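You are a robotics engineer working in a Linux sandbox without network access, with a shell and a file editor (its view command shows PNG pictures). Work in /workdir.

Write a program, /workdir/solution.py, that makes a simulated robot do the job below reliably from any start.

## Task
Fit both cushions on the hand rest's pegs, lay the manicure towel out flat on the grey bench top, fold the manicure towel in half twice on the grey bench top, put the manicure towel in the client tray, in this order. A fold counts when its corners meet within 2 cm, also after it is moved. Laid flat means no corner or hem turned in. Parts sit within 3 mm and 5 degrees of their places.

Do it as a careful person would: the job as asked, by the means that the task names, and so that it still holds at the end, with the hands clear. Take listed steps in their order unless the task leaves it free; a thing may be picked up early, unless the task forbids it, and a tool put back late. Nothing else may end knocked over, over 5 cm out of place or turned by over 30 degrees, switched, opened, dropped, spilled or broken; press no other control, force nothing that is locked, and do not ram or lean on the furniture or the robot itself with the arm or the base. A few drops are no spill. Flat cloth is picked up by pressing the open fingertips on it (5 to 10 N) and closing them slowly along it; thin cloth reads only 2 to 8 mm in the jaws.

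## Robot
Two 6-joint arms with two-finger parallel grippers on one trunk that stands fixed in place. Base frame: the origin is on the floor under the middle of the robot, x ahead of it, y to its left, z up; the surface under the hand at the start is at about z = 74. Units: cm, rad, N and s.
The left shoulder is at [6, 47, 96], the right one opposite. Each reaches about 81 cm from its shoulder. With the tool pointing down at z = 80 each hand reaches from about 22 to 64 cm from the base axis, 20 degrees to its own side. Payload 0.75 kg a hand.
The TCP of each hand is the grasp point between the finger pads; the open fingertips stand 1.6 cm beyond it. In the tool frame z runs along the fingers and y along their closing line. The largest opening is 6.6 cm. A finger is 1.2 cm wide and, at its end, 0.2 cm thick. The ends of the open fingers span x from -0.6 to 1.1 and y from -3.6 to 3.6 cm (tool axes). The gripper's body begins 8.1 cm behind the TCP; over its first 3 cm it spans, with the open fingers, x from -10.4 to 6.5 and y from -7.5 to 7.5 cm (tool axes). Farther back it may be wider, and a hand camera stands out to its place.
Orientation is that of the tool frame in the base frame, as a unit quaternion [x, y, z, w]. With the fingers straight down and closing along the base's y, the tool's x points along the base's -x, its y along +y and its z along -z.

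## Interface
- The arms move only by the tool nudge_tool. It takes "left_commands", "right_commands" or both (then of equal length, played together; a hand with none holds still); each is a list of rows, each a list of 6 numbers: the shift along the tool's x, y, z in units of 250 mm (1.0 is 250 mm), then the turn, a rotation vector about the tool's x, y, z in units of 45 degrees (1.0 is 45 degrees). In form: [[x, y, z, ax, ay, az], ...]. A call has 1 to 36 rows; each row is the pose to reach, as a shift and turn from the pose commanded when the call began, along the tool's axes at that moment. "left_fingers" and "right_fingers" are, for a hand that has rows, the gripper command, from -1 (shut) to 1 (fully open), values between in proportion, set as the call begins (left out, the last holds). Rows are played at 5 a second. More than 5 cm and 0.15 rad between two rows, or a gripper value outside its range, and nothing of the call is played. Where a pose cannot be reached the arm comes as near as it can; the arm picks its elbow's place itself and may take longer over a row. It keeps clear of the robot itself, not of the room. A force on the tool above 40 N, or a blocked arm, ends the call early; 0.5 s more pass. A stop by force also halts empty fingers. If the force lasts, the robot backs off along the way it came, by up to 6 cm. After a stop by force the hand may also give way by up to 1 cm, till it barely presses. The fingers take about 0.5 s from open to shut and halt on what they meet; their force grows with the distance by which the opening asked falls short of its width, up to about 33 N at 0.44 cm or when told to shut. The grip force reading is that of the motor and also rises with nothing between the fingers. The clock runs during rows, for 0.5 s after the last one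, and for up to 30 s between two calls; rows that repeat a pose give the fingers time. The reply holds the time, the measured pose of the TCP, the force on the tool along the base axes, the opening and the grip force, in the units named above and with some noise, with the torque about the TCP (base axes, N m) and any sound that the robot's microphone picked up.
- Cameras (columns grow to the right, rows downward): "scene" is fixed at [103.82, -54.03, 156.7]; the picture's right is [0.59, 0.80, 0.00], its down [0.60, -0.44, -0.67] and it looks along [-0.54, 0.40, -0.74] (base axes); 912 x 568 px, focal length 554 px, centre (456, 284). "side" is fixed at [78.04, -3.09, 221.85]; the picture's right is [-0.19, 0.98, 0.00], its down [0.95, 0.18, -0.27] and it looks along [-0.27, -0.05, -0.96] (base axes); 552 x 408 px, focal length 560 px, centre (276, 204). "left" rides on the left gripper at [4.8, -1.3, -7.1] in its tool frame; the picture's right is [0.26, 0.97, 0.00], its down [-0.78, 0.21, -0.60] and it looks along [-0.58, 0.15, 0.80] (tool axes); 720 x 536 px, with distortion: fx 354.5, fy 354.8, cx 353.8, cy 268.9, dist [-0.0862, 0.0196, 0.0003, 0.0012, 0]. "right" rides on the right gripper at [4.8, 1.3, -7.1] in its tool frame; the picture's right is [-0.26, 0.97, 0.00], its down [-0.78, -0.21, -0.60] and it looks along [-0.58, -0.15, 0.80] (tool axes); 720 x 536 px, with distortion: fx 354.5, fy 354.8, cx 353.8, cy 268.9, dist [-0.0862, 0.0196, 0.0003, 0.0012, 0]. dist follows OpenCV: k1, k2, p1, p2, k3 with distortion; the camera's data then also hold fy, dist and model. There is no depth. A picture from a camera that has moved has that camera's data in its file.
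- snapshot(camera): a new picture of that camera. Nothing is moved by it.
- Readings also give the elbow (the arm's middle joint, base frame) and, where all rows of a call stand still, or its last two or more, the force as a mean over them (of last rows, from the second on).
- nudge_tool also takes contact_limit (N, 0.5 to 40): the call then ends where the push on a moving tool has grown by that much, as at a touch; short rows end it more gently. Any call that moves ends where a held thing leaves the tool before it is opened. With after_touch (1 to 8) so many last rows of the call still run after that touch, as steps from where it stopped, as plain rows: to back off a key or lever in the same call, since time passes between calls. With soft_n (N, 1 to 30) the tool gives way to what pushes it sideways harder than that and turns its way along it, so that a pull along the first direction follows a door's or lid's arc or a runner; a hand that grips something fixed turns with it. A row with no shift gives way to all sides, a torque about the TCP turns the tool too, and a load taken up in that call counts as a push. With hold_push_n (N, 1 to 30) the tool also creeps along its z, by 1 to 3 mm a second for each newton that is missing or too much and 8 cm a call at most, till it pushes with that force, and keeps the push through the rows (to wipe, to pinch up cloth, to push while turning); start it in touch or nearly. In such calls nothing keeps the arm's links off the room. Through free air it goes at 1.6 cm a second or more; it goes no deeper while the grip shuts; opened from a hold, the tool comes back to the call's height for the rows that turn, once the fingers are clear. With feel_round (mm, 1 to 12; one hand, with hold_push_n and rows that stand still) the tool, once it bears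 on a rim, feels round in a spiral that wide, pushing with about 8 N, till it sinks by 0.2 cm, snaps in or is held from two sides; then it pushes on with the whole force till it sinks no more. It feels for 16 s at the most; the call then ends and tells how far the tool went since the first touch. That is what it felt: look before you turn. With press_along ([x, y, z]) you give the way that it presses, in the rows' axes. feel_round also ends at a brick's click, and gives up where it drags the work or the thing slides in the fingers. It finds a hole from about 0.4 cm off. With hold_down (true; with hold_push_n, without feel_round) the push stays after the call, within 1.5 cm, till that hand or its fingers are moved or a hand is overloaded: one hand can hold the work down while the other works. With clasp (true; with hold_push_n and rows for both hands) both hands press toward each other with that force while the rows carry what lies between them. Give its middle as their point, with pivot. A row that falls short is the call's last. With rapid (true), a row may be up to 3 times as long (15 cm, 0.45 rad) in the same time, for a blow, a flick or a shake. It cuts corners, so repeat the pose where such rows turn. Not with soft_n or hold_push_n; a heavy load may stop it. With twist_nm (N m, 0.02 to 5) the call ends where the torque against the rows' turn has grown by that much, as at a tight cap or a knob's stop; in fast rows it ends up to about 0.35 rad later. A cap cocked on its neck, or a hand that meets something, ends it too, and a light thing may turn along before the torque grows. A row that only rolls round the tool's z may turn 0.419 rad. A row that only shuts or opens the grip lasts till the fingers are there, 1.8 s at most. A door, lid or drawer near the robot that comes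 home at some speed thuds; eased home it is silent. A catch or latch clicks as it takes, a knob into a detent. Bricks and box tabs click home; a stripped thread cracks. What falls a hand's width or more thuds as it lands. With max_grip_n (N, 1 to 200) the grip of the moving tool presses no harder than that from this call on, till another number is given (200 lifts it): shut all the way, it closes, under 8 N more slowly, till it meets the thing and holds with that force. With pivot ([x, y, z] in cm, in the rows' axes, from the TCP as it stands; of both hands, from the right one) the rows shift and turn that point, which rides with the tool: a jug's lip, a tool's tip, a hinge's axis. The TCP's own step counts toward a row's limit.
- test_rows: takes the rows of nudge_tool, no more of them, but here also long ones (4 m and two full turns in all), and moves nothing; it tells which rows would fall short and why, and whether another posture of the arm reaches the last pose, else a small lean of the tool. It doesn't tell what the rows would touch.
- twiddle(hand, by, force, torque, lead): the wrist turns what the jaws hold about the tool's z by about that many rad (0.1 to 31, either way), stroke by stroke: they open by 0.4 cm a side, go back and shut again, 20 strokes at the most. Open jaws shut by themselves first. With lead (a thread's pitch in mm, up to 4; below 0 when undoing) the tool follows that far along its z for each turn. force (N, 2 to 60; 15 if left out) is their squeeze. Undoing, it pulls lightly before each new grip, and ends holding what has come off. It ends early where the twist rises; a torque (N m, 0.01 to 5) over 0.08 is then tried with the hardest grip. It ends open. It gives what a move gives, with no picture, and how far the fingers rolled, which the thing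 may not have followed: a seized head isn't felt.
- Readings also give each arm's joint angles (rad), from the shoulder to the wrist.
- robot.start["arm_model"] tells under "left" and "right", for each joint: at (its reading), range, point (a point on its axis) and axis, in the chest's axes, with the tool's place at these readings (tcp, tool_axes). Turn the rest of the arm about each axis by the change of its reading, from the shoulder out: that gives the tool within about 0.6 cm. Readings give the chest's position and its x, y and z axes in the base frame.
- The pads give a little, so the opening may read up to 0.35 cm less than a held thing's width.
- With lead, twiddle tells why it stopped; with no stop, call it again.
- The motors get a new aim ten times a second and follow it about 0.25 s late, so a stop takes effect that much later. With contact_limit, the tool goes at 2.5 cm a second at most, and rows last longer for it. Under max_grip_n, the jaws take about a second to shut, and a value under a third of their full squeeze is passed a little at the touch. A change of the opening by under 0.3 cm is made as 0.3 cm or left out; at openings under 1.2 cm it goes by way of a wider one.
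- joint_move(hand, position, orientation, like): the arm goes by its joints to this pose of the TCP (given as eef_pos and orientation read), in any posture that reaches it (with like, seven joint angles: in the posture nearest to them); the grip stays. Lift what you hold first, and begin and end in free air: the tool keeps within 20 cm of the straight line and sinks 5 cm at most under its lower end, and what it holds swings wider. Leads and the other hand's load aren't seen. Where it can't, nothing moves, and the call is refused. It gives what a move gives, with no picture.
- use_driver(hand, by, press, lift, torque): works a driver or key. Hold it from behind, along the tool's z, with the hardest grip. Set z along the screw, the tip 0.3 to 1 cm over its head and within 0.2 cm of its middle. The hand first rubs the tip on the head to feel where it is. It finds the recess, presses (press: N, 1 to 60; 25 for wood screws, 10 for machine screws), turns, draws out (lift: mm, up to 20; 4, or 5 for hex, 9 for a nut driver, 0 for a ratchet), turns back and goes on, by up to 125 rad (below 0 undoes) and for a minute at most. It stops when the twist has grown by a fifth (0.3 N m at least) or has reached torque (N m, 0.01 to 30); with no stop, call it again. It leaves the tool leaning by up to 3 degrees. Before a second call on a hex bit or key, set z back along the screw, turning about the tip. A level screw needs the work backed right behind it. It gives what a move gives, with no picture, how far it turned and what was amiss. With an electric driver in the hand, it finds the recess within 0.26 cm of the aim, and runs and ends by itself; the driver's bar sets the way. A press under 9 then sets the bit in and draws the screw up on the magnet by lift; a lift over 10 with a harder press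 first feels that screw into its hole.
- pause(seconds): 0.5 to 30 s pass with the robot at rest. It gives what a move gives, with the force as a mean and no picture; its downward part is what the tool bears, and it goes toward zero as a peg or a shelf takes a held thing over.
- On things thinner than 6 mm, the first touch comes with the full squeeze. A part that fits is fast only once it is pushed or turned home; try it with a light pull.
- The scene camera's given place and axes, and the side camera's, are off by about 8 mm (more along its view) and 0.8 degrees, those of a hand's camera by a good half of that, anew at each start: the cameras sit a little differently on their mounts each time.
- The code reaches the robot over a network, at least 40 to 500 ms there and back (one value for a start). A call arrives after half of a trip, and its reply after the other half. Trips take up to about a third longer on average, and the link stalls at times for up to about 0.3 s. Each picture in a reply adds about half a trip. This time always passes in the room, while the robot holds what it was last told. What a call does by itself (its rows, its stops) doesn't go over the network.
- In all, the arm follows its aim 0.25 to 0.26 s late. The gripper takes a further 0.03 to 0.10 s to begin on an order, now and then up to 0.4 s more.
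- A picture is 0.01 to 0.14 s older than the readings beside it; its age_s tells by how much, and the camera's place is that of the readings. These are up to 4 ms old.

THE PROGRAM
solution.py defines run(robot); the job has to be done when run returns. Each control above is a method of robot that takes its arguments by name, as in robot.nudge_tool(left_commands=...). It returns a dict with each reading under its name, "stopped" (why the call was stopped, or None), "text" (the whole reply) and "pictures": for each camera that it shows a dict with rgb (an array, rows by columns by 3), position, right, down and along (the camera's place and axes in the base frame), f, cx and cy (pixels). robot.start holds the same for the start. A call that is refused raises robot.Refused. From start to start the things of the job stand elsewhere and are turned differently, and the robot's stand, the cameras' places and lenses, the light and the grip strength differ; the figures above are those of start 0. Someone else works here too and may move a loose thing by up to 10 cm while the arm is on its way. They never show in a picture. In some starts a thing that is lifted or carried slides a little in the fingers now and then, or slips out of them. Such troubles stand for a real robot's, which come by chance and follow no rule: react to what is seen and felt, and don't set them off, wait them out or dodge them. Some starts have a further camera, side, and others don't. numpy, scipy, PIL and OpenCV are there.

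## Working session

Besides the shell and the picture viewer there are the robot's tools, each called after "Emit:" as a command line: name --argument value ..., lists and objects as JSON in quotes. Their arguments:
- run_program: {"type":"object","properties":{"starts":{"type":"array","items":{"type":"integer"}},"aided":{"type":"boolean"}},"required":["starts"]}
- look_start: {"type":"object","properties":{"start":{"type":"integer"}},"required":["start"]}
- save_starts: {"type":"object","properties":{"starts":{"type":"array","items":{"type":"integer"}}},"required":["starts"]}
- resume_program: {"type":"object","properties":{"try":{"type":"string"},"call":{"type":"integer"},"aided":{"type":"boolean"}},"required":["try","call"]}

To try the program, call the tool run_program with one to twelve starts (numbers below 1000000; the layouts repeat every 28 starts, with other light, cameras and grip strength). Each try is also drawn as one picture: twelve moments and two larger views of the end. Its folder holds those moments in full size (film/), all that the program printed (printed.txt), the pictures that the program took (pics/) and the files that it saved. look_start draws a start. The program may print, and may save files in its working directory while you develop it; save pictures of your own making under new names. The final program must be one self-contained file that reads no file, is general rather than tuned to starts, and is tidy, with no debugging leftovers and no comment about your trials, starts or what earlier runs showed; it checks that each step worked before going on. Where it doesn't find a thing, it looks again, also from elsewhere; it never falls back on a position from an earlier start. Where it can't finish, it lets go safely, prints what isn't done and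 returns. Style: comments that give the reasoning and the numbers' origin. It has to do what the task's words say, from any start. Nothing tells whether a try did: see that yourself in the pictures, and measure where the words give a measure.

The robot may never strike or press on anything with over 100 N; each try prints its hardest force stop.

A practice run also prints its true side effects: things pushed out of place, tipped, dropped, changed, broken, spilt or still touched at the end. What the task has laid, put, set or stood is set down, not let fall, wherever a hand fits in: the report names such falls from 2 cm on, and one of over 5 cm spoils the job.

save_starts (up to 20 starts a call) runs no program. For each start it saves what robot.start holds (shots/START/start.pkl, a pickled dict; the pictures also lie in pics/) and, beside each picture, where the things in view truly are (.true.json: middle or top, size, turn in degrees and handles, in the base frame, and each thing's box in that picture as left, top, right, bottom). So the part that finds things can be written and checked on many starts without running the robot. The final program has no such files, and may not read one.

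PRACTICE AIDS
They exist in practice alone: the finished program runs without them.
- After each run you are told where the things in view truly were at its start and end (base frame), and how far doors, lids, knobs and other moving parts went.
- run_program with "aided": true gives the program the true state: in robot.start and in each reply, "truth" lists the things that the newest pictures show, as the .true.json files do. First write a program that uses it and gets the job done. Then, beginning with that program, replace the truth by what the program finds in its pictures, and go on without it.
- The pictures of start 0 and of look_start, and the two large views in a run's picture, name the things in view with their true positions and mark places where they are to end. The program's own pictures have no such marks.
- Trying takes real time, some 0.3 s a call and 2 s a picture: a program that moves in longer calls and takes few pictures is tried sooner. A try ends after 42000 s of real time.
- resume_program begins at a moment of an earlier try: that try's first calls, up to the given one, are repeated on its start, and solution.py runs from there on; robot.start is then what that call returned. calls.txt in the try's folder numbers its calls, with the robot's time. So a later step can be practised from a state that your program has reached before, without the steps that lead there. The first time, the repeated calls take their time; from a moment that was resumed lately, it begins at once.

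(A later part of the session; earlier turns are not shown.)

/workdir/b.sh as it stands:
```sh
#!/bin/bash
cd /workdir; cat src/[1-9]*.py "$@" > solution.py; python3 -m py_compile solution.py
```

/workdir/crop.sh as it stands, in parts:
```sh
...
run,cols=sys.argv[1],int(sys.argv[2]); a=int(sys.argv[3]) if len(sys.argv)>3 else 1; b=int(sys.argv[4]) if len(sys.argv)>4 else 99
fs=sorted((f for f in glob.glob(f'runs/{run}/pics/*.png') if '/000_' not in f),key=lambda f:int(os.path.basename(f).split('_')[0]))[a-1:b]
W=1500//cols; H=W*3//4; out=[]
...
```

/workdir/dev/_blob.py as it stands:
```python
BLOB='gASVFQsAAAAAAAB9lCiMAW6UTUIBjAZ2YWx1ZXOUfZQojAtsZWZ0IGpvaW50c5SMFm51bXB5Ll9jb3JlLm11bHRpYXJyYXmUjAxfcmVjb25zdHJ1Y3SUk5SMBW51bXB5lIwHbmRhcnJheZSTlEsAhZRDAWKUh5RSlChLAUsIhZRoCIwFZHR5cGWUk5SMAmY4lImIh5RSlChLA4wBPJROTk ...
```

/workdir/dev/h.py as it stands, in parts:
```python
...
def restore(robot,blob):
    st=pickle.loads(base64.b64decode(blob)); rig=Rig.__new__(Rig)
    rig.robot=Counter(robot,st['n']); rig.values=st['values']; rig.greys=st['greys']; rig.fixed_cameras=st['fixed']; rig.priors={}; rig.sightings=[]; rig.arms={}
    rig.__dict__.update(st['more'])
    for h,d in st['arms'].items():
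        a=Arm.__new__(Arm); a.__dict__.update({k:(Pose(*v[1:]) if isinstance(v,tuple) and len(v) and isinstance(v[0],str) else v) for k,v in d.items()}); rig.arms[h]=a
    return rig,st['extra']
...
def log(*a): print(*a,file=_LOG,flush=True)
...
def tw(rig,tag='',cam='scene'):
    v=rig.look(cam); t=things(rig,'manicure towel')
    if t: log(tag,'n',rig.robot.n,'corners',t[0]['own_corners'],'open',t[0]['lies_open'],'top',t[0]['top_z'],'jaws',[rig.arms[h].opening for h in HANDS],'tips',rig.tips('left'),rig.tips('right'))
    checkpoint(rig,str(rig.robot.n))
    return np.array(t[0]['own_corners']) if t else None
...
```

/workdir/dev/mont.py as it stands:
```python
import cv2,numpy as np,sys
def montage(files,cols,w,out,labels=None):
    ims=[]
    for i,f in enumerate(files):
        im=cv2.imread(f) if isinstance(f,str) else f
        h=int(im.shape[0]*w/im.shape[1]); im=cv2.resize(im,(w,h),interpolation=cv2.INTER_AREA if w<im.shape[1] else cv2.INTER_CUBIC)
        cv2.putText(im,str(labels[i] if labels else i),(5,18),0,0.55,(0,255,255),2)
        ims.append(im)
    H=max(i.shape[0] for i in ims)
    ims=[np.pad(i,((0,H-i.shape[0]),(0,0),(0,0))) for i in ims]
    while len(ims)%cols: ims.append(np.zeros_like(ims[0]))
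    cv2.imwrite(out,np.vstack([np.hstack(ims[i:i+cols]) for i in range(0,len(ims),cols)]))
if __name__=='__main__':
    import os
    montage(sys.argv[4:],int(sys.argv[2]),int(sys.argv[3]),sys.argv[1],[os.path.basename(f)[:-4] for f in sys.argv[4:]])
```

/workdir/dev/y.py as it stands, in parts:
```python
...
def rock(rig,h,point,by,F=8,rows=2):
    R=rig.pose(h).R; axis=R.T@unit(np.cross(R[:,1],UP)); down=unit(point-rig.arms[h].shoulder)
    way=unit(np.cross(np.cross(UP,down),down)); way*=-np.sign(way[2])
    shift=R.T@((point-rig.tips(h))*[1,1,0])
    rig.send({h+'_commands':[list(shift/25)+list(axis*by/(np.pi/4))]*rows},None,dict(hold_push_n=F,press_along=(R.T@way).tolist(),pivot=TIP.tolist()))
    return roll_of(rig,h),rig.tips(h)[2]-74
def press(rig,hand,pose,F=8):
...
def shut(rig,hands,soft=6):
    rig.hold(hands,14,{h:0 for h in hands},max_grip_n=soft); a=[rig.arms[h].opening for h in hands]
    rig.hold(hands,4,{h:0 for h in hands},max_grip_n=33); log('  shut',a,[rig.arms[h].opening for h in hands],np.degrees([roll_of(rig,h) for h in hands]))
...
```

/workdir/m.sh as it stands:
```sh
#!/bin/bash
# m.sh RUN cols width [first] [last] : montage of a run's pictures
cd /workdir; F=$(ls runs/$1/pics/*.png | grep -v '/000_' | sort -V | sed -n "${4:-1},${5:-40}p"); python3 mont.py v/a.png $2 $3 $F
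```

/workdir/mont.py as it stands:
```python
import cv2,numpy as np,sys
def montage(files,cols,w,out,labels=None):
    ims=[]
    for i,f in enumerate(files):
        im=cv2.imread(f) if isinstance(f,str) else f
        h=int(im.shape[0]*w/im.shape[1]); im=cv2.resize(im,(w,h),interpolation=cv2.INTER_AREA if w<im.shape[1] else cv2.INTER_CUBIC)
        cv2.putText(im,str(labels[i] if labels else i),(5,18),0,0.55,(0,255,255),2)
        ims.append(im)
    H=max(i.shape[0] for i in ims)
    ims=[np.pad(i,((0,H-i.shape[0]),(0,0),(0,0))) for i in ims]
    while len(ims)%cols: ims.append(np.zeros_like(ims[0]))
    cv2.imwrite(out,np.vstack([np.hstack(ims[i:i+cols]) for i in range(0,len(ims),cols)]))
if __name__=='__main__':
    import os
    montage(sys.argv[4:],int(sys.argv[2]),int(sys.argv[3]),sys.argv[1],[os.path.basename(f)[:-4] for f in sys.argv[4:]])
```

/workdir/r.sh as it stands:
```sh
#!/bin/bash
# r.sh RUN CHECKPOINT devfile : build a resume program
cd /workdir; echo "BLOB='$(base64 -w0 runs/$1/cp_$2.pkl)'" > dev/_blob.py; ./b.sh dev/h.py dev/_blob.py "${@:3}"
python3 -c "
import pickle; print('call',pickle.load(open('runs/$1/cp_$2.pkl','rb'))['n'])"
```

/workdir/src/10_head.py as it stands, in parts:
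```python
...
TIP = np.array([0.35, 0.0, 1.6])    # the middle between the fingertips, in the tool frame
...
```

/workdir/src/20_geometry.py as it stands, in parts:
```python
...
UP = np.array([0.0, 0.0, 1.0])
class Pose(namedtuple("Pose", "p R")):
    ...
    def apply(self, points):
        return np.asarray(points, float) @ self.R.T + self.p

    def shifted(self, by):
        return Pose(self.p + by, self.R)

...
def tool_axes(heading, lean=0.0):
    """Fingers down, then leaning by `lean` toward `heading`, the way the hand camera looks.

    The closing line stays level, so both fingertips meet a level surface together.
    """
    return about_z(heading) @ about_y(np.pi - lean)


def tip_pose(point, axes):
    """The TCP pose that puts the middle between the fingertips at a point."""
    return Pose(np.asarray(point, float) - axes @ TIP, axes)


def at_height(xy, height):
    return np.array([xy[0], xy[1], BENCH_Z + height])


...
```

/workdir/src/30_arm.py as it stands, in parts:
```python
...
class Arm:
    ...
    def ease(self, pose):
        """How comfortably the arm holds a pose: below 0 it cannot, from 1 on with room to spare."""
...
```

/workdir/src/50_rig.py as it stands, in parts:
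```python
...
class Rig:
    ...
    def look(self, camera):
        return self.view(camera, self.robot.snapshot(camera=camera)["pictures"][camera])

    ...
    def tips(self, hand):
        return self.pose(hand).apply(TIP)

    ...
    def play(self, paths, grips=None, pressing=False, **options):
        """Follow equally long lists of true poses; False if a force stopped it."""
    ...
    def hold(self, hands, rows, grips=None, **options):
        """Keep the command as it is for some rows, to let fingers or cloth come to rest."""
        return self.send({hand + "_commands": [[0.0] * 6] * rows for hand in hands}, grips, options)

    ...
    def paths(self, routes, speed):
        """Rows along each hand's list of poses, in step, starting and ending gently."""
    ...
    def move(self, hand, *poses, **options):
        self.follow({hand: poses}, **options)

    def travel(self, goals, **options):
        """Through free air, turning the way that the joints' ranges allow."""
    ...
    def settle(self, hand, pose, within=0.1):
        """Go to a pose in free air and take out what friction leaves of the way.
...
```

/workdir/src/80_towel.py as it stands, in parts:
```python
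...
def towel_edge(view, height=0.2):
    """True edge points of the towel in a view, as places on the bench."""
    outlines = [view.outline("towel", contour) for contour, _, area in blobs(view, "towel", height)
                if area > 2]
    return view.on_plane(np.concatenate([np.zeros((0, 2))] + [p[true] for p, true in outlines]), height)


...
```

```bash
cd /workdir; ls runs | tail -12; cat runs/042_start5/log.txt | cut -c1-330; cat runs/043_start5/log.txt | cut -c1-330; python3 -c "import mujoco" 2>&1
```

```text
032_start5
033_start5
034_start5
035_start5
036_start5
037_start5
038_start5
039_start5
040_start5
041_start5
042_start5
043_start5
start n 282 corners [[30.0, 12.8, 74.9], [30.1, -25.0, 74.7], [57.4, -26.1, 74.7], [57.3, 13.3, 74.2]] open 0.98 top 75.1 jaws [0.0, 0.0] tips [31.71 12.01 83.54] [ 31.7  -23.73  84.02]
  press left [ 0.04 -0.25  0.79] [ 0.15 -0.4   0.36] [ 0.27 -0.54  0.33] level 0.1 roll 0.1 3
  press right [-0.08 -0.06  0.41] [0.04 0.03 0.39] [0.19 0.08 0.39] level 0.3 roll 0.1 1
pressed n 304 corners [[30.1, 12.9, 74.9], [30.6, -25.3, 74.8], [57.6, -26.1, 74.8], [57.3, 13.2, 74.2]] open 0.98 top 75.1 jaws [4.99, 4.97] tips [44.37 11.01 74.33] [ 44.39 -23.77  74.39]
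  shut [0.92, 0.29] [0.26, 0.24] [0.42 0.13]
pinched n 307 corners [[31.9, 13.3, 74.8], [33.1, -26.0, 75.0], [56.1, -26.3, 74.7], [55.2, 13.3, 74.2]] open 0.88 top 76.0 jaws [0.26, 0.24] tips [44.14 10.92 74.32] [ 44.41 -23.76  74.38]
hang n 311 corners [[42.5, 13.1, 79.9], [42.7, -25.8, 80.5], [46.0, -26.1, 80.1], [43.6, 13.1, 79.6]] open 0.08 top 93.8 jaws [0.26, 0.24] tips [44.13 11.84 92.03] [ 44.1  -24.54  92.3 ]
L 12.005504722911311 [ 1.14  3.34 38.91 39.28 39.36 38.92] span 35.40014124265608 35.92217617764425 36.38354429091271
start n 315 corners [[50.6, 14.4, 75.0], [50.8, -24.5, 75.7], [54.2, -24.8, 75.3], [51.7, 14.4, 74.8]] open 0.07 top 89.0 jaws [0.26, 0.24] tips [52.24 13.15 87.22] [ 52.48 -23.14  87.63]
span 36.297358382071906
laid n 318 corners [[43.6, 14.9, 74.4], [44.0, -24.4, 74.1], [44.7, -24.7, 74.8], [44.1, 14.8, 74.6]] open 0.48 top 76.0 jaws [0.26, 0.24] tips [32.51 13.11 74.57] [ 32.47 -23.11  74.64]
[ 0.55  1.03 39.3  39.51 39.62 39.2 ] [0.65 0.17] span 36.22357021025724
fold 1 n 322 corners [[44.4, 14.7, 74.4], [44.6, -23.9, 74.1], [45.3, -24.1, 74.8], [44.9, 14.6, 74.6]] open 0.51 top 75.5 jaws [6.6, 6.53] tips [29.82 35.92 98.11] [ 29.87 -35.95  98.04]
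DIST [ 0.55  1.01 38.6  38.7  38.81 38.5 ]
ease [0.24 0.  ]
  press right [-0.08  0.16  1.06] [0.18 0.54 0.5 ] [0.39 0.83 0.47] level 0.4 roll 0.1 2
  press left [ 0.06 -0.23  0.59] [ 0.25 -0.56  0.57] [ 0.44 -0.92  0.57] level 0.3 roll 0.4 2
pressed n 344 corners [[43.8, 15.2, 74.4], [44.8, -23.6, 74.1], [45.5, -23.8, 74.7], [44.2, 15.2, 74.6]] open 0.51 top 75.5 jaws [4.99, 4.93] tips [33.84 -5.37 74.57] [44.89 -3.65 74.46]
  shut [0.62, 1.39] [0.62, 1.03] [0.43 0.45]
pinched n 347 corners [[43.3, 13.6, 74.4], [45.5, -21.5, 74.1], [46.3, -21.6, 74.7], [43.7, 13.6, 74.6]] open 0.45 top 76.4 jaws [0.62, 1.03] tips [34.07 -5.15 74.58] [44.86 -3.61 74.46]
hang n 351 corners [[40.4, -2.5, 78.3], [39.6, -3.6, 78.2], [44.5, -4.8, 79.8], [46.2, -4.0, 81.4]] open 0.07 top 99.7 jaws [0.31, 0.99] tips [33.94 -4.22 98.29] [45.06 -4.18 98.03]
L 18.86356889805326 [6.75 5.29 1.36 2.47 4.93 7.35] span 11.100000000000001 10.970915915692164 11.12471004775882
start n 355 corners [[39.7, 11.8, 74.1], [39.2, 11.3, 74.1], [45.1, 10.2, 75.2], [46.3, 12.0, 76.9]] open 0.07 top 94.9 jaws [0.31, 0.99] tips [33.78 11.82 93.55] [45.18 11.81 93.57]
span 11.398271750164746
laid n 358 corners [[37.2, 5.6, 75.1], [37.8, 4.8, 74.1], [43.5, 2.8, 74.1], [44.4, 3.0, 74.2]] open 0.27 top 77.2 jaws [0.31, 0.99] tips [ 34.12 -14.25  75.21] [ 44.95 -13.94  74.87]
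[7.71 6.04 1.41 0.93 6.97 6.84] [35.03 24.4 ] span 10.837773155100772
fold 2 n 362 corners [[38.3, 6.8, 75.1], [38.8, 6.0, 74.1], [44.2, 3.5, 74.1], [45.5, 3.3, 74.3]] open 0.29 top 77.2 jaws [6.6, 6.6] tips [29.84 35.9  98.03] [ 29.98 -36.04  98.54]
DIST [8.05 5.95 1.37 1.33 6.83 7.23]
ease [0.31 0.25]
  press right [0.05 0.14 0.56] [0.09 0.16 0.51] [0.07 0.17 0.57] [ 0.   -0.24  0.59] [ 0.1  -0.06  0.46] first 0.7 level 0.3 roll 0.2 2 [ 5.7  6.1 13.6]
  press left [-0.01 -0.2   0.63] [ 0.01 -0.24  0.62] [-0.03 -0.23  0.69] [-0.09  0.14  0.67] [0.   0.01 0.6 ] first 0.9 level 0.2 roll 0.4 3 [-5.  10.6 10.6]
pressed n 340 corners [[44.4, 14.7, 74.4], [44.4, -24.0, 74.1], [45.1, -24.2, 74.8], [44.9, 14.6, 74.6]] open 0.5 top 75.5 jaws [5.98, 5.94] tips [33.2  -4.69 74.6 ] [43.4  -4.77 74.46]
  shut [0.33, 1.8] [0.33, 1.1] [-0.06  0.43]
pinched n 343 corners [[43.6, 12.5, 74.4], [43.4, -22.0, 74.1], [43.9, -22.2, 74.9], [44.0, 12.4, 74.6]] open 0.45 top 76.7 jaws [0.33, 1.1] tips [33.32 -4.6  74.58] [43.4  -4.81 74.46]
hang n 347 corners [[36.4, -4.3, 76.1], [36.1, -5.1, 76.0], [45.4, -7.0, 80.0], [45.6, -6.1, 81.9]] open 0.1 top 99.8 jaws [0.31, 1.08] tips [33.09 -4.71 98.06] [43.83 -4.67 98.31]
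L 19.558138892461685 [11.02 10.3   0.86  2.11 10.17 11.23] span 10.099999999999994 9.603081655046612 10.742078986997726
start n 351 corners [[35.4, 11.3, 74.1], [33.4, 11.1, 74.1], [44.1, 11.1, 74.8], [45.4, 12.1, 76.9]] open 0.1 top 95.0 jaws [0.31, 1.06] tips [32.92 11.83 93.72] [43.68 11.9  93.57]
span 10.762716100910065
laid n 354 corners [[32.7, 6.8, 74.6], [30.8, 5.7, 74.1], [42.5, 4.3, 74.1], [45.4, 3.2, 74.1]] open 0.31 top 76.9 jaws [0.31, 1.08] tips [ 32.98 -13.92  74.93] [ 43.62 -13.99  74.8 ]
[13.21 11.78  2.25  3.1  10.13 14.81] [32.33 24.37] span 10.635701891417968
fold 2 n 359 corners [[33.2, 7.5, 74.6], [31.2, 6.5, 74.1], [42.8, 4.6, 74.1], [45.7, 3.5, 74.1]] open 0.32 top 77.2 jaws [6.6, 6.6] tips [29.83 35.94 98.31] [ 30.08 -36.04  98.29]
DIST [13.13 11.75  2.29  3.1  10.04 14.81]
```

```bash
cd /workdir; cat > dev/t13.py <<'E'
@guarded
def run(robot):
    rig,_=restore(robot,BLOB); h='right'; op=5
    pose=tip_pose(at_height((41.5,-22.3),0),tool_axes(np.pi/2,0))
    log(rig.arms[h].ease(pose))
    rig.travel({h:pose.shifted(5*UP)},grips={h:op},max_grip_n=33); rig.look(h)
    press(rig,h,pose); rig.look(h)
    for o in (4,3,2,1.3):
        rig.hold([h],5,{h:o},max_grip_n=6); log(o,rig.arms[h].opening,rig.tips(h),rig.arms[h].force); rig.look(h)
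    shut(rig,[h]); rig.look(h); log(rig.tips(h))
    for z in (2,5,10):
        rig.move(h,pose.shifted(z*UP),speed=1); rig.look(h); log(rig.arms[h].opening)
    tw(rig,'up')
E
./r.sh 042_start5 322 dev/y.py dev/t13.py
```

```text
call 322
```

Emit:
resume_program --try "042_start5" --call 322 --aided true

```text
start 5: the program ran to its end; ended at 523 s after 32 calls; force stops 0; side effects: tw towel is still touched; picture: runs/044_start5/film.png
truly, at the start (base frame, cm): cushion middle [39.5, 39.2, 75.8], turned 127.0 degrees; cushion middle [43.4, 11.7, 75.8], turned -27.0 degrees; manicure towel middle [51.1, -9.8, 76.1], its own corners [[51.1, 1.2, 74.1], [40.4, -8.0, 74.5], [57.4, -20.4, 74.1], [57.5, -4.6, 75.6]], 27% lying open; grey bench top top [58.0, -10.0, 74.0], turned -90.0 degrees; tray top [44.2, -34.8, 74.4], turned -88.0 degrees; hand rest middle [54.0, 24.5, 77.1], turned -90.0 degrees; client tray middle [44.2, -34.8, 75.1], turned -88.0 degrees
truly, at the end (base frame, cm): cushion middle [54.2, 28.9, 80.8], turned -90.0 degrees; cushion middle [54.2, 20.0, 80.8], turned -90.0 degrees; manicure towel middle [39.5, -7.8, 76.7], its own corners [[44.6, 11.0, 74.5], [43.6, -19.6, 80.7], [42.3, -23.8, 85.1], [45.1, 10.9, 74.6]], 42% lying open; grey bench top top [58.0, -10.0, 74.0], turned -90.0 degrees; tray top [45.2, -38.5, 74.4], turned -84.0 degrees; client tray middle [45.2, -38.5, 75.1], turned -84.0 degrees; hand rest middle [54.2, 24.5, 77.1], turned -90.0 degrees
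```

```bash
cd /workdir; R=$(ls runs | tail -1); cat runs/$R/log.txt | cut -c1-300; ./m.sh $R 3 600
```

```text
1.9360286462673724
  press right [0.28 0.28 0.88] [0.01 0.01 0.5 ] [-0.14 -0.07  0.53] [ 0.13 -0.05  0.5 ] [-0.07 -0.08  0.5 ] first -1.4 level -0.4 roll -0.3 2 [-8.5 -6.1 14.2]
4 4.0 [ 41.44 -22.36  74.49] [-2.  -1.4 14.2]
3 2.88 [ 41.46 -22.36  74.49] [-2.2 -2.  15.1]
2 2.02 [ 41.47 -22.37  74.5 ] [-2.7 -1.4 13.4]
1.3 1.34 [ 41.55 -22.38  74.47] [-2.1 -2.7 13.7]
  shut [0.95] [0.33] [-0.41]
[ 41.63 -22.38  74.51]
0.31
0.31
0.31
up n 354 corners [[44.6, 11.0, 74.5], [43.6, -19.6, 80.7], [42.3, -23.8, 85.0], [45.1, 10.9, 74.6]] open 0.42 top 85.5 jaws [6.6, 0.31] tips [29.77 36.09 98.26] [ 41.64 -22.26  84.12]
```

View /workdir/v/a.png

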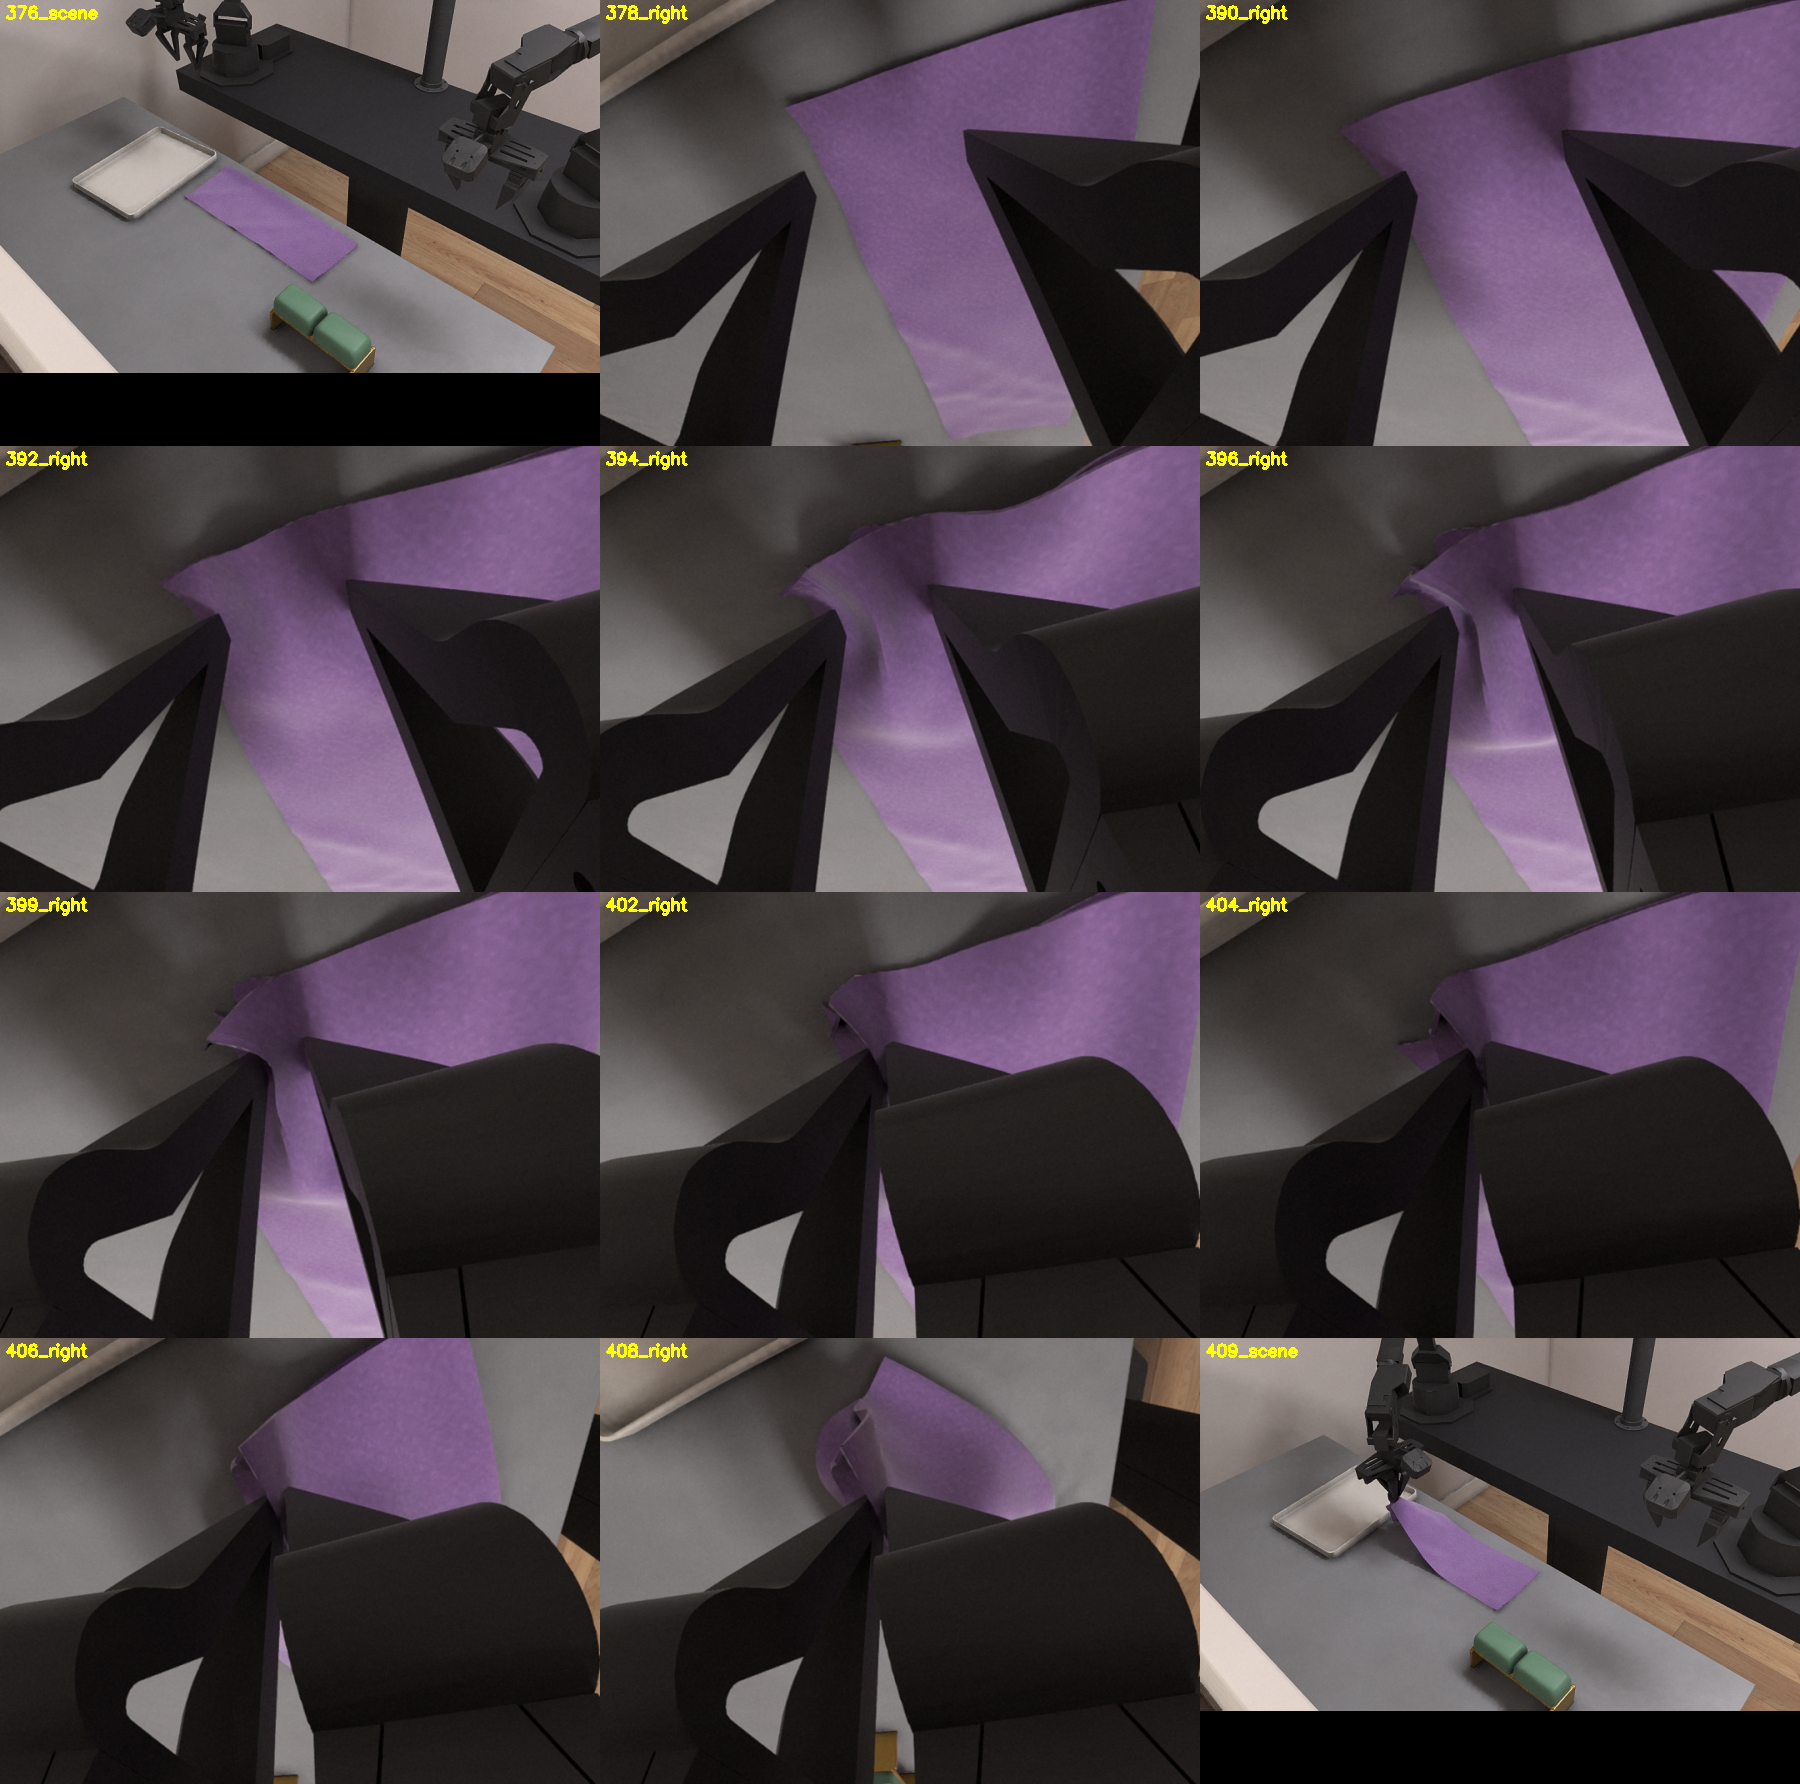

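```bash
cd /workdir; for r in 033 034 035 036; do echo == $r; cat runs/${r}_start5/log.txt | cut -c1-260; done; ./crop.sh 034_start5 4
```

```text
== 033
left [44.2 11.7] fast F 8 lean 0 op 2.8 | roll -0.1 0.7 | jaws 0.00 7.0s tip [ 0.34 -0.29  0.32] slid [ 0.07 -0.1 ] drawn [0.5 1.6] DIFF -1.1
right [ 44.2 -24.2] fast F 8 lean 0 op 2.8 | roll -0.2 -0.6 | jaws 0.95 2.7s tip [0.25 0.29 0.39] slid [0.11 0.01] drawn [3.  1.1] DIFF 1.9
left [32.8 -4. ] fast F 8 lean 20 op 2.8 | roll 0.3 -0.9 | jaws 0.26 6.9s tip [ 0.33 -0.58  0.66] slid [ 0.23 -0.26] drawn [2.6 0. ] DIFF 2.6
right [ 32.8 -13. ] fast F 8 lean 0 op 2.8 | roll -0.3 0.3 | jaws 0.00 2.9s tip [0.32 0.42 0.42] slid [0.12 0.16] drawn [-0.   1.5] DIFF -1.5
== 034
ease [np.float64(0.026812851227617368), np.float64(0.08249341180779093)]
  press right [-0.1   0.    1.46] [-0.03 -0.01  0.53] [0.23 0.23 0.49] roll 0.3

  press left [-0.01  0.01  1.41] [-0.02 -0.08  0.77] [ 0.22 -0.49  0.69] roll 1.0
pressed n 301 corners [[45.6, 13.7, 74.2], [45.0, -23.2, 74.1], [47.2, -25.3, 74.8], [46.0, 13.6, 74.2]] open 0.51 top 74.9 jaws [5.02, 4.99] tips [34.92 -6.49 74.69] [46.04 -5.68 74.46]
  shut [0.55, 0.92] [0.33, 0.33] [array([35.04, -6.64, 74.65]), array([46.13, -5.5 , 74.49])]
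pinched n 304 corners [[44.8, 12.3, 74.2], [46.5, -21.1, 74.1], [48.9, -22.9, 74.7], [45.2, 12.3, 74.2]] open 0.47 top 76.0 jaws [0.33, 0.33] tips [35.04 -6.64 74.65] [46.13 -5.5  74.49]
hang n 307 corners [[46.3, -5.4, 76.5], [44.0, -5.2, 77.8], [46.1, -8.0, 77.1], [46.8, -5.4, 77.4]] open 0.06 top 96.5 jaws [0.31, 0.33] tips [35.3  -5.92 95.5 ] [45.74 -6.25 95.13]
L 18.29589818535642 [1.03 3.57 2.65 2.71 2.68 2.84]
turned n 310 corners [[44.5, -10.2, 78.4], [43.3, -8.5, 79.6], [43.0, -11.6, 79.1], [44.9, -10.4, 79.2]] open 0.07 top 98.6 jaws [0.29, 0.29] tips [37.25 -2.2  97.41] [ 43.91 -10.22  97.21]
laid n 315 corners [[44.5, -8.5, 77.8], [43.2, -7.0, 79.4], [43.0, -10.2, 78.7], [45.2, -9.4, 78.6]] open 0.07 top 98.9 jaws [0.29, 0.26] tips [37.9  -2.12 97.93] [ 44.88 -10.6   96.68]
[1.39 3.28 2.55 2.34 2.44 3.22]
fold 2 n 320 corners [[44.7, -10.1, 74.1], [43.4, -8.4, 75.1], [45.2, -11.0, 74.1], [48.3, -9.2, 74.1]] open 0.16 top 80.6 jaws [6.6, 6.58] tips [30.   36.04 98.17] [ 30.05 -36.01  97.98]
DIST [3.71 3.32 2.36 3.58 1.03 5.06]
== 035
20 0 [[0.4, 0.6], [0.8, 0.5], [0.4, 0.5], [0.4, 1.2], [0.9, 1.8]]
[[-1.16, 0.73, 0.75, 0.26, 1.38, 1.94], [-1.11, 0.61, 0.96, 0.2, 1.28, 2.53], [-0.74, 0.65, 1.03, -0.76, 1.34, -2.82], [-0.86, 0.65, 0.88, -0.23, 1.34, -2.41]]
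left hand would fall short: row 9, 10, 11, 12, 13 (row 9: joint 6 at its end (1 is at the shoulder); short by 1.4 cm and 0.628 rad; another posture of the arm reaches the last pose)
20 10 [[0.4, 0.4], [0.8, 0.7], [0.4, 0.5], [0.4, 1.6], [0.9, 2.6]]
[[-1.16, 0.73, 0.75, 0.26, 1.38, 1.94], [-1.11, 0.61, 0.96, 0.2, 1.28, 2.53], [-0.74, 0.65, 1.03, -0.76, 1.34, -2.82], [-0.86, 0.65, 0.88, -0.23, 1.34, -2.41]]
left hand would fall short: row 9, 10, 11, 12, 13 (row 9: joint 6 at its end (1 is at the shoulder); short by 1.3 cm and 0.628 rad; another posture of the arm reaches the last pose)
20 20 [[0.4, 0.6], [0.8, 0.5], [0.4, 0.5], [0.4, 2.1], [0.9, 2.7]]
[[-1.16, 0.73, 0.75, 0.26, 1.38, 1.94], [-1.11, 0.61, 0.96, 0.2, 1.28, 2.53], [-0.74, 0.65, 1.03, -0.76, 1.34, -2.82], [-0.86, 0.65, 0.88, -0.23, 1.34, -2.41]]
left hand would fall short: row 9, 10, 11, 12, 13 (row 9: joint 6 at its end (1 is at the shoulder); short by 1.3 cm and 0.628 rad; another posture of the arm reaches the last pose)
30 20 [[0.6, 0.6], [1.7, 0.5], [0.6, 0.5], [0.6, 2.1], [1.8, 2.7]]
[[-1.23, 0.72, 0.82, 0.47, 1.34, 1.84], [-1.14, 0.5, 1.2, 0.35, 1.03, 2.4], [-0.84, 0.46, 1.32, -0.52, 0.96, -2.81], [-0.81, 0.54, 1.13, -0.39, 1.1, -2.27]]
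left hand would fall short: row 9, 10, 11, 12, 13 (row 9: joint 6 at its end (1 is at the shoulder); short by 1.0 cm and 0.367 rad; another posture of the arm reaches the last pose)
== 036
start n 310 corners [[47.0, -24.1, 76.1], [43.8, -23.8, 77.5], [47.2, -25.9, 76.9], [47.5, -23.7, 76.5]] open 0.07 top 95.8 jaws [0.33, 0.31] tips [ 35.43 -24.69  94.54] [ 46.04 -24.6   94.52]
laid n 313 corners [[48.4, -11.9, 74.1], [46.3, -11.5, 74.4], [48.5, -13.3, 74.9], [49.2, -10.3, 74.1]] open 0.25 top 76.6 jaws [0.31, 0.24] tips [35.36  3.87 74.82] [46.09  4.06 75.48]
[1.79 2.89 2.16 3.18 1.62 3.15] [np.float64(19.883760433184694), np.float64(45.36333184089678)]
fold 2 n 319 corners [[48.3, -12.5, 74.1], [46.2, -12.1, 74.4], [48.4, -13.9, 74.9], [49.1, -10.9, 74.1]] open 0.27 top 76.5 jaws [6.6, 6.6] tips [30.09 35.95 98.17] [ 29.97 -35.95  98.56]
DIST [1.79 2.89 2.16 3.18 1.62 3.15]
```

View /workdir/v/a.png

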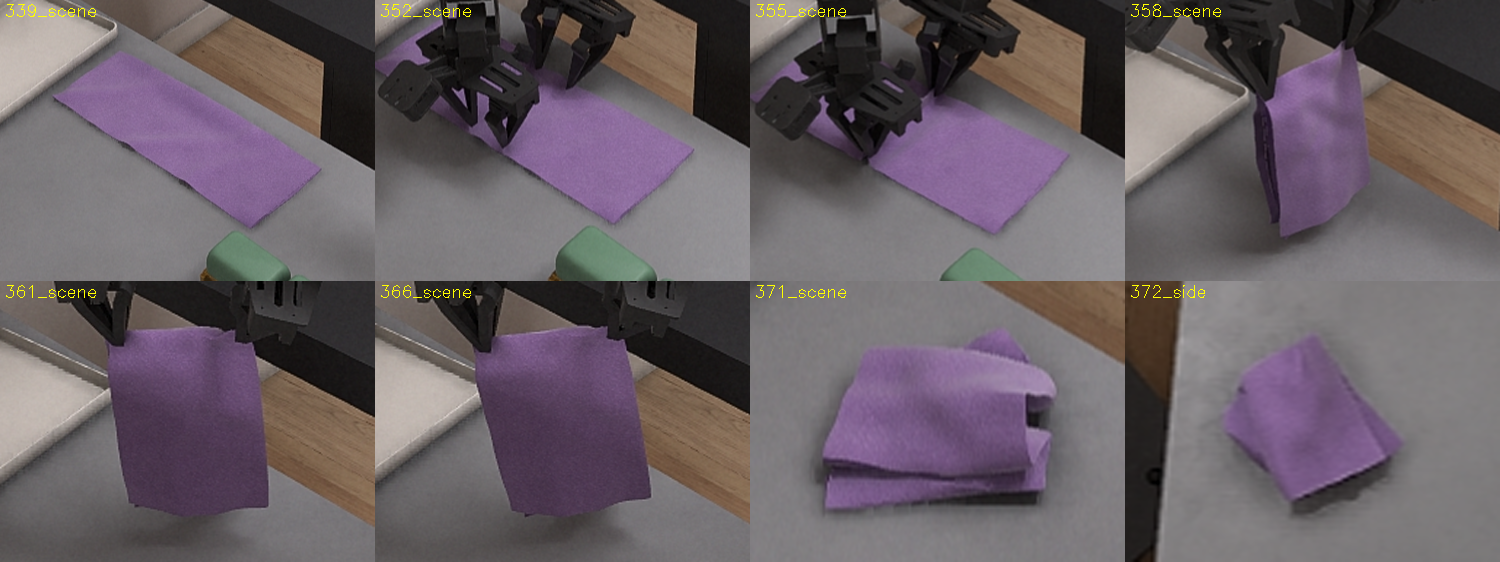

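```bash
cd /workdir; cat > dev/t13.py <<'E'
@guarded
def run(robot):
    rig,_=restore(robot,BLOB); h='right'; op=6
    pose=tip_pose(at_height((44.0,-4.7),0),tool_axes(np.pi,0))
    log(rig.arms[h].ease(pose))
    rig.travel({h:pose.shifted(5*UP)},grips={h:op},max_grip_n=33)
    press(rig,h,pose); tw(rig,'pressed'); rig.look(h)
    for o in (4,3,2.2,1.5):
        rig.hold([h],5,{h:o},max_grip_n=6); log(o,rig.arms[h].opening,rig.tips(h),rig.arms[h].force); rig.look(h)
    shut(rig,[h]); rig.look(h); log(rig.tips(h))
    for z in (2,6):
        rig.move(h,pose.shifted(z*UP),speed=1); rig.look(h); log(rig.arms[h].opening)
    tw(rig,'up')
E
./r.sh 042_start5 322 dev/y.py dev/t13.py
cat > z.sh <<'E'
#!/bin/bash
# z.sh RUN cols x0 y0 x1 y1 : crops of the hand pictures, brightened
cd /workdir; python3 - "$@" <<'P'
import sys,glob,os,cv2,numpy as np
run,cols=sys.argv[1],int(sys.argv[2]); x0,y0,x1,y1=map(int,sys.argv[3:7])
fs=sorted((f for f in glob.glob(f'runs/{run}/pics/*.png') if '/000_' not in f and ('left' in f or 'right' in f)),key=lambda f:int(os.path.basename(f).split('_')[0]))
if len(sys.argv)>7: fs=fs[int(sys.argv[7])-1:int(sys.argv[8])]
W=1500//cols; H=W*(y1-y0)//(x1-x0); out=[]
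for f in fs:
    im=cv2.imread(f)[y0:y1,x0:x1]; im=(255*(im/255.)**.6).astype(np.uint8)
    im=cv2.resize(im,(W,H),interpolation=cv2.INTER_CUBIC); cv2.putText(im,os.path.basename(f)[:-4],(4,16),0,.55,(0,255,255),1); out.append(im)
out+=[np.zeros_like(out[0])]*(-len(out)%cols)
cv2.imwrite('v/a.png',np.vstack([np.hstack(out[i:i+cols]) for i in range(0,len(out),cols)]))
P
E
chmod +x z.sh
```

```text
call 322
```

Emit:
resume_program --try "042_start5" --call 322 --aided true

```text
start 5: the program ran to its end; ended at 525 s after 30 calls; force stops 0; side effects: tw towel is still touched; picture: runs/045_start5/film.png
truly, at the start (base frame, cm): cushion middle [39.5, 39.2, 75.8], turned 127.0 degrees; cushion middle [43.4, 11.7, 75.8], turned -27.0 degrees; manicure towel middle [51.1, -9.8, 76.1], its own corners [[51.1, 1.2, 74.1], [40.4, -8.0, 74.5], [57.4, -20.4, 74.1], [57.5, -4.6, 75.6]], 27% lying open; grey bench top top [58.0, -10.0, 74.0], turned -90.0 degrees; tray top [44.2, -34.8, 74.4], turned -88.0 degrees; hand rest middle [54.0, 24.5, 77.1], turned -90.0 degrees; client tray middle [44.2, -34.8, 75.1], turned -88.0 degrees
truly, at the end (base frame, cm): cushion middle [54.2, 28.9, 80.8], turned -90.0 degrees; cushion middle [54.2, 20.0, 80.8], turned -90.0 degrees; manicure towel middle [39.3, -4.9, 75.1], its own corners [[46.0, 12.5, 74.5], [46.0, -21.8, 74.1], [47.4, -21.4, 74.8], [48.0, 9.7, 74.1]], 46% lying open; grey bench top top [58.0, -10.0, 74.0], turned -90.0 degrees; tray top [45.2, -38.5, 74.4], turned -84.0 degrees; hand rest middle [54.2, 24.5, 77.1], turned -90.0 degrees; client tray middle [45.2, -38.5, 75.1], turned -84.0 degrees
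   [341] STOP stopped in row 2 (right hand): the held thing left the tool; the commanded pose is now the measured one
```

```bash
cd /workdir; R=$(ls runs | tail -1); cat runs/$R/log.txt | cut -c1-300; ./z.sh $R 4 200 70 520 330
```

```text
0.24688456829771346
  press right [0.45 0.35 1.57] [-0.08 -0.11  0.54] [-0.13 -0.15  0.59] [-0.04  0.16  0.52] [-0.09  0.02  0.51] first -1.5 level -0.6 roll -0.5 3 [-13.3 -14.   13.7]
pressed n 335 corners [[44.4, 14.7, 74.4], [44.5, -23.9, 74.1], [45.3, -24.1, 74.8], [44.9, 14.6, 74.6]] open 0.51 top 75.5 jaws [6.6, 5.96] tips [29.83 36.07 98.19] [43.91 -4.68 74.51]
4 3.96 [44.05 -4.72 74.49] [-1.4 -1.1 14.3]
3 3.01 [44.07 -4.71 74.48] [-2.8 -1.7 13.4]
2.2 2.11 [44.1  -4.72 74.5 ] [-0.2 -1.7  3.8]
1.5 1.43 [44.12 -4.71 74.53] [2.  1.7 1.8]
  shut [1.32] [1.1] [-0.4]
[44.16 -4.69 74.58]
1.08
1.08
up n 352 corners [[46.0, 12.5, 74.5], [46.0, -21.8, 74.1], [47.4, -21.4, 74.8], [48.0, 9.7, 74.1]] open 0.46 top 80.7 jaws [6.6, 1.08] tips [29.8  36.13 98.23] [43.88 -4.89 79.4 ]
```

View /workdir/v/a.png

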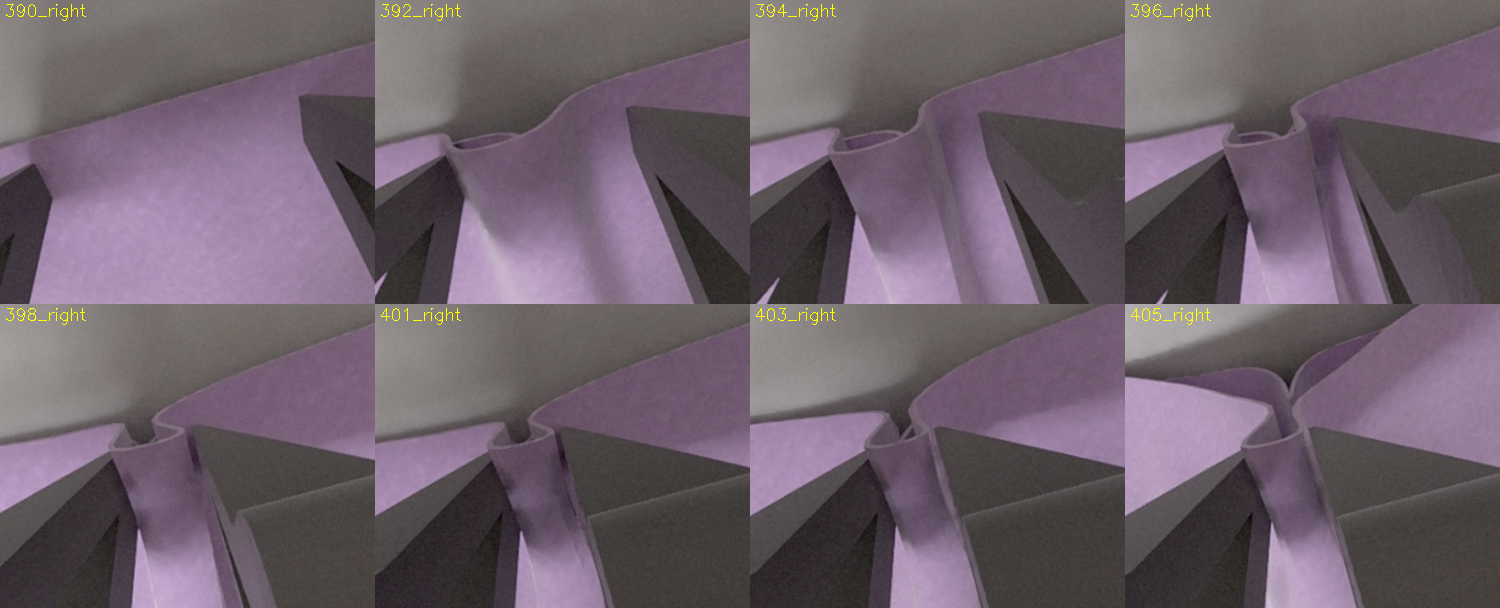

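```bash
cd /workdir; cat > dev/t13.py <<'E'
def quick(rig,h,pose,F=8):
    pt=pose.apply(TIP)
    rig.settle(h,pose.shifted(1.6*UP),0.12); rig.move(h,pose.shifted(0.4*UP),speed=0.4)
    r,z=rock(rig,h,pt,0,rows=6); k=0
    while abs(-.008-r)>.005 and k<4: r,z=rock(rig,h,pt,-.008-r); k+=1
    return rig.tips(h)-pt,np.degrees(r)
@guarded
def run(robot):
    rig,_=restore(robot,BLOB); h='right'
    for y,op in ((-4.7,3.7),(-12.1,3.7),(-18.4,3.7),(-8.3,3.7),(-15,3.4),(-5.2,3.4),(-11.5,3.4),(-18,4.0),(-8,4.0),(-14.4,4.0)):
        rig.travel({h:tip_pose(at_height((44.0,y),5),tool_axes(np.pi,0))},grips={h:op},max_grip_n=33)
        v=rig.look(h); e=towel_edge(v,.4); e=e[(abs(e[:,1]-y)<2)&(e[:,0]>40)]; x=np.median(e[:,0])-1.6
        pose=tip_pose(at_height((x,y),0),tool_axes(np.pi,0))
        q=quick(rig,h,pose); o=rig.arms[h].opening
        rig.hold([h],10,{h:0},max_grip_n=6); a=rig.arms[h].opening
        rig.hold([h],4,{h:0},max_grip_n=33); b=rig.arms[h].opening
        rig.play(rig.paths({h:[pose.shifted(4.5*UP)]},1)); rig.look(h)
        log(y,op,'x %.1f'%x,q,o,'jaws',a,b,rig.arms[h].opening)
        rig.play(rig.paths({h:[pose.shifted(.4*UP)]},.7)); rock(rig,h,pose.apply(TIP),0,rows=5)
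        rig.hold([h],6,{h:op},max_grip_n=33); rig.move(h,pose.shifted(4*UP),speed=1)
    tw(rig,'end')
E
./r.sh 042_start5 322 dev/y.py dev/t13.py
```

```text
call 322
```

Emit:
resume_program --try "042_start5" --call 322 --aided true

```text
start 5: the program ran to its end; ended at 568 s after 50 calls; force stops 0; side effects: none; picture: runs/046_start5/film.png
truly, at the start (base frame, cm): cushion middle [39.5, 39.2, 75.8], turned 127.0 degrees; cushion middle [43.4, 11.7, 75.8], turned -27.0 degrees; manicure towel middle [51.1, -9.8, 76.1], its own corners [[51.1, 1.2, 74.1], [40.4, -8.0, 74.5], [57.4, -20.4, 74.1], [57.5, -4.6, 75.6]], 27% lying open; grey bench top top [58.0, -10.0, 74.0], turned -90.0 degrees; tray top [44.2, -34.8, 74.4], turned -88.0 degrees; hand rest middle [54.0, 24.5, 77.1], turned -90.0 degrees; client tray middle [44.2, -34.8, 75.1], turned -88.0 degrees
truly, at the end (base frame, cm): cushion middle [54.2, 28.9, 80.8], turned -90.0 degrees; cushion middle [54.2, 20.0, 80.8], turned -90.0 degrees; manicure towel middle [39.2, -5.8, 74.3], its own corners [[45.5, 13.3, 74.4], [44.9, -25.2, 74.1], [47.8, -22.6, 74.7], [46.0, 12.7, 74.3]], 49% lying open; grey bench top top [58.0, -10.0, 74.0], turned -90.0 degrees; tray top [45.2, -38.5, 74.4], turned -84.0 degrees; client tray middle [45.2, -38.5, 75.1], turned -84.0 degrees; hand rest middle [54.2, 24.5, 77.1], turned -90.0 degrees
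  return _methods._mean(a, axis=axis, dtype=dtype,
  ret = ret.dtype.type(ret / rcount)
EXC ValueError('cannot convert float NaN to integer')
```

```bash
cd /workdir; R=$(ls runs | tail -1); cat runs/$R/log.txt | cut -c1-300; ./z.sh $R 4 160 20 560 300
```

```text
-4.7 3.7 x 43.5 (array([ 0.03, -0.11,  0.51]), np.float64(-0.27556745951008726)) 3.74 jaws 0.4 0.4 0.37
-12.1 3.7 x 44.0 (array([0.22, 0.2 , 0.5 ]), np.float64(-0.6786287486693972)) 3.67 jaws 1.78 0.99 0.26
-18.4 3.7 x 45.3 (array([0.13, 0.15, 0.46]), np.float64(-0.5762979336522199)) 3.67 jaws 2.2 0.44 0.29
Traceback (most recent call last):
  File "solution.py", line 1323, in g
    try: f(robot)
         ~^^^^^^^
  File "solution.py", line 1422, in run
    q=quick(rig,h,pose); o=rig.arms[h].opening
  File "solution.py", line 1411, in quick
    rig.settle(h,pose.shifted(1.6*UP),0.12); rig.move(h,pose.shifted(0.4*UP),speed=0.4)
    ~~~~~~~~~~^^^^^^^^^^^^^^^^^^^^^^^^^^^^^
  File "solution.py", line 624, in settle
    self.move(hand, pose, speed=1.5)
    ~~~~~~~~~^^^^^^^^^^^^^^^^^^^^^^^
  File "solution.py", line 601, in move
    self.follow({hand: poses}, **options)
    ~~~~~~~~~~~^^^^^^^^^^^^^^^^^^^^^^^^^^
  File "solution.py", line 597, in follow
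    if not self.play(self.paths(routes, speed), **options):
                     ~~~~~~~~~~^^^^^^^^^^^^^^^
  File "solution.py", line 588, in paths
    count = int(np.ceil(ends[-1])) + 2 * (ends[-1] > 2)
            ~~~^^^^^^^^^^^^^^^^^^^
ValueError: cannot convert float NaN to integer
```

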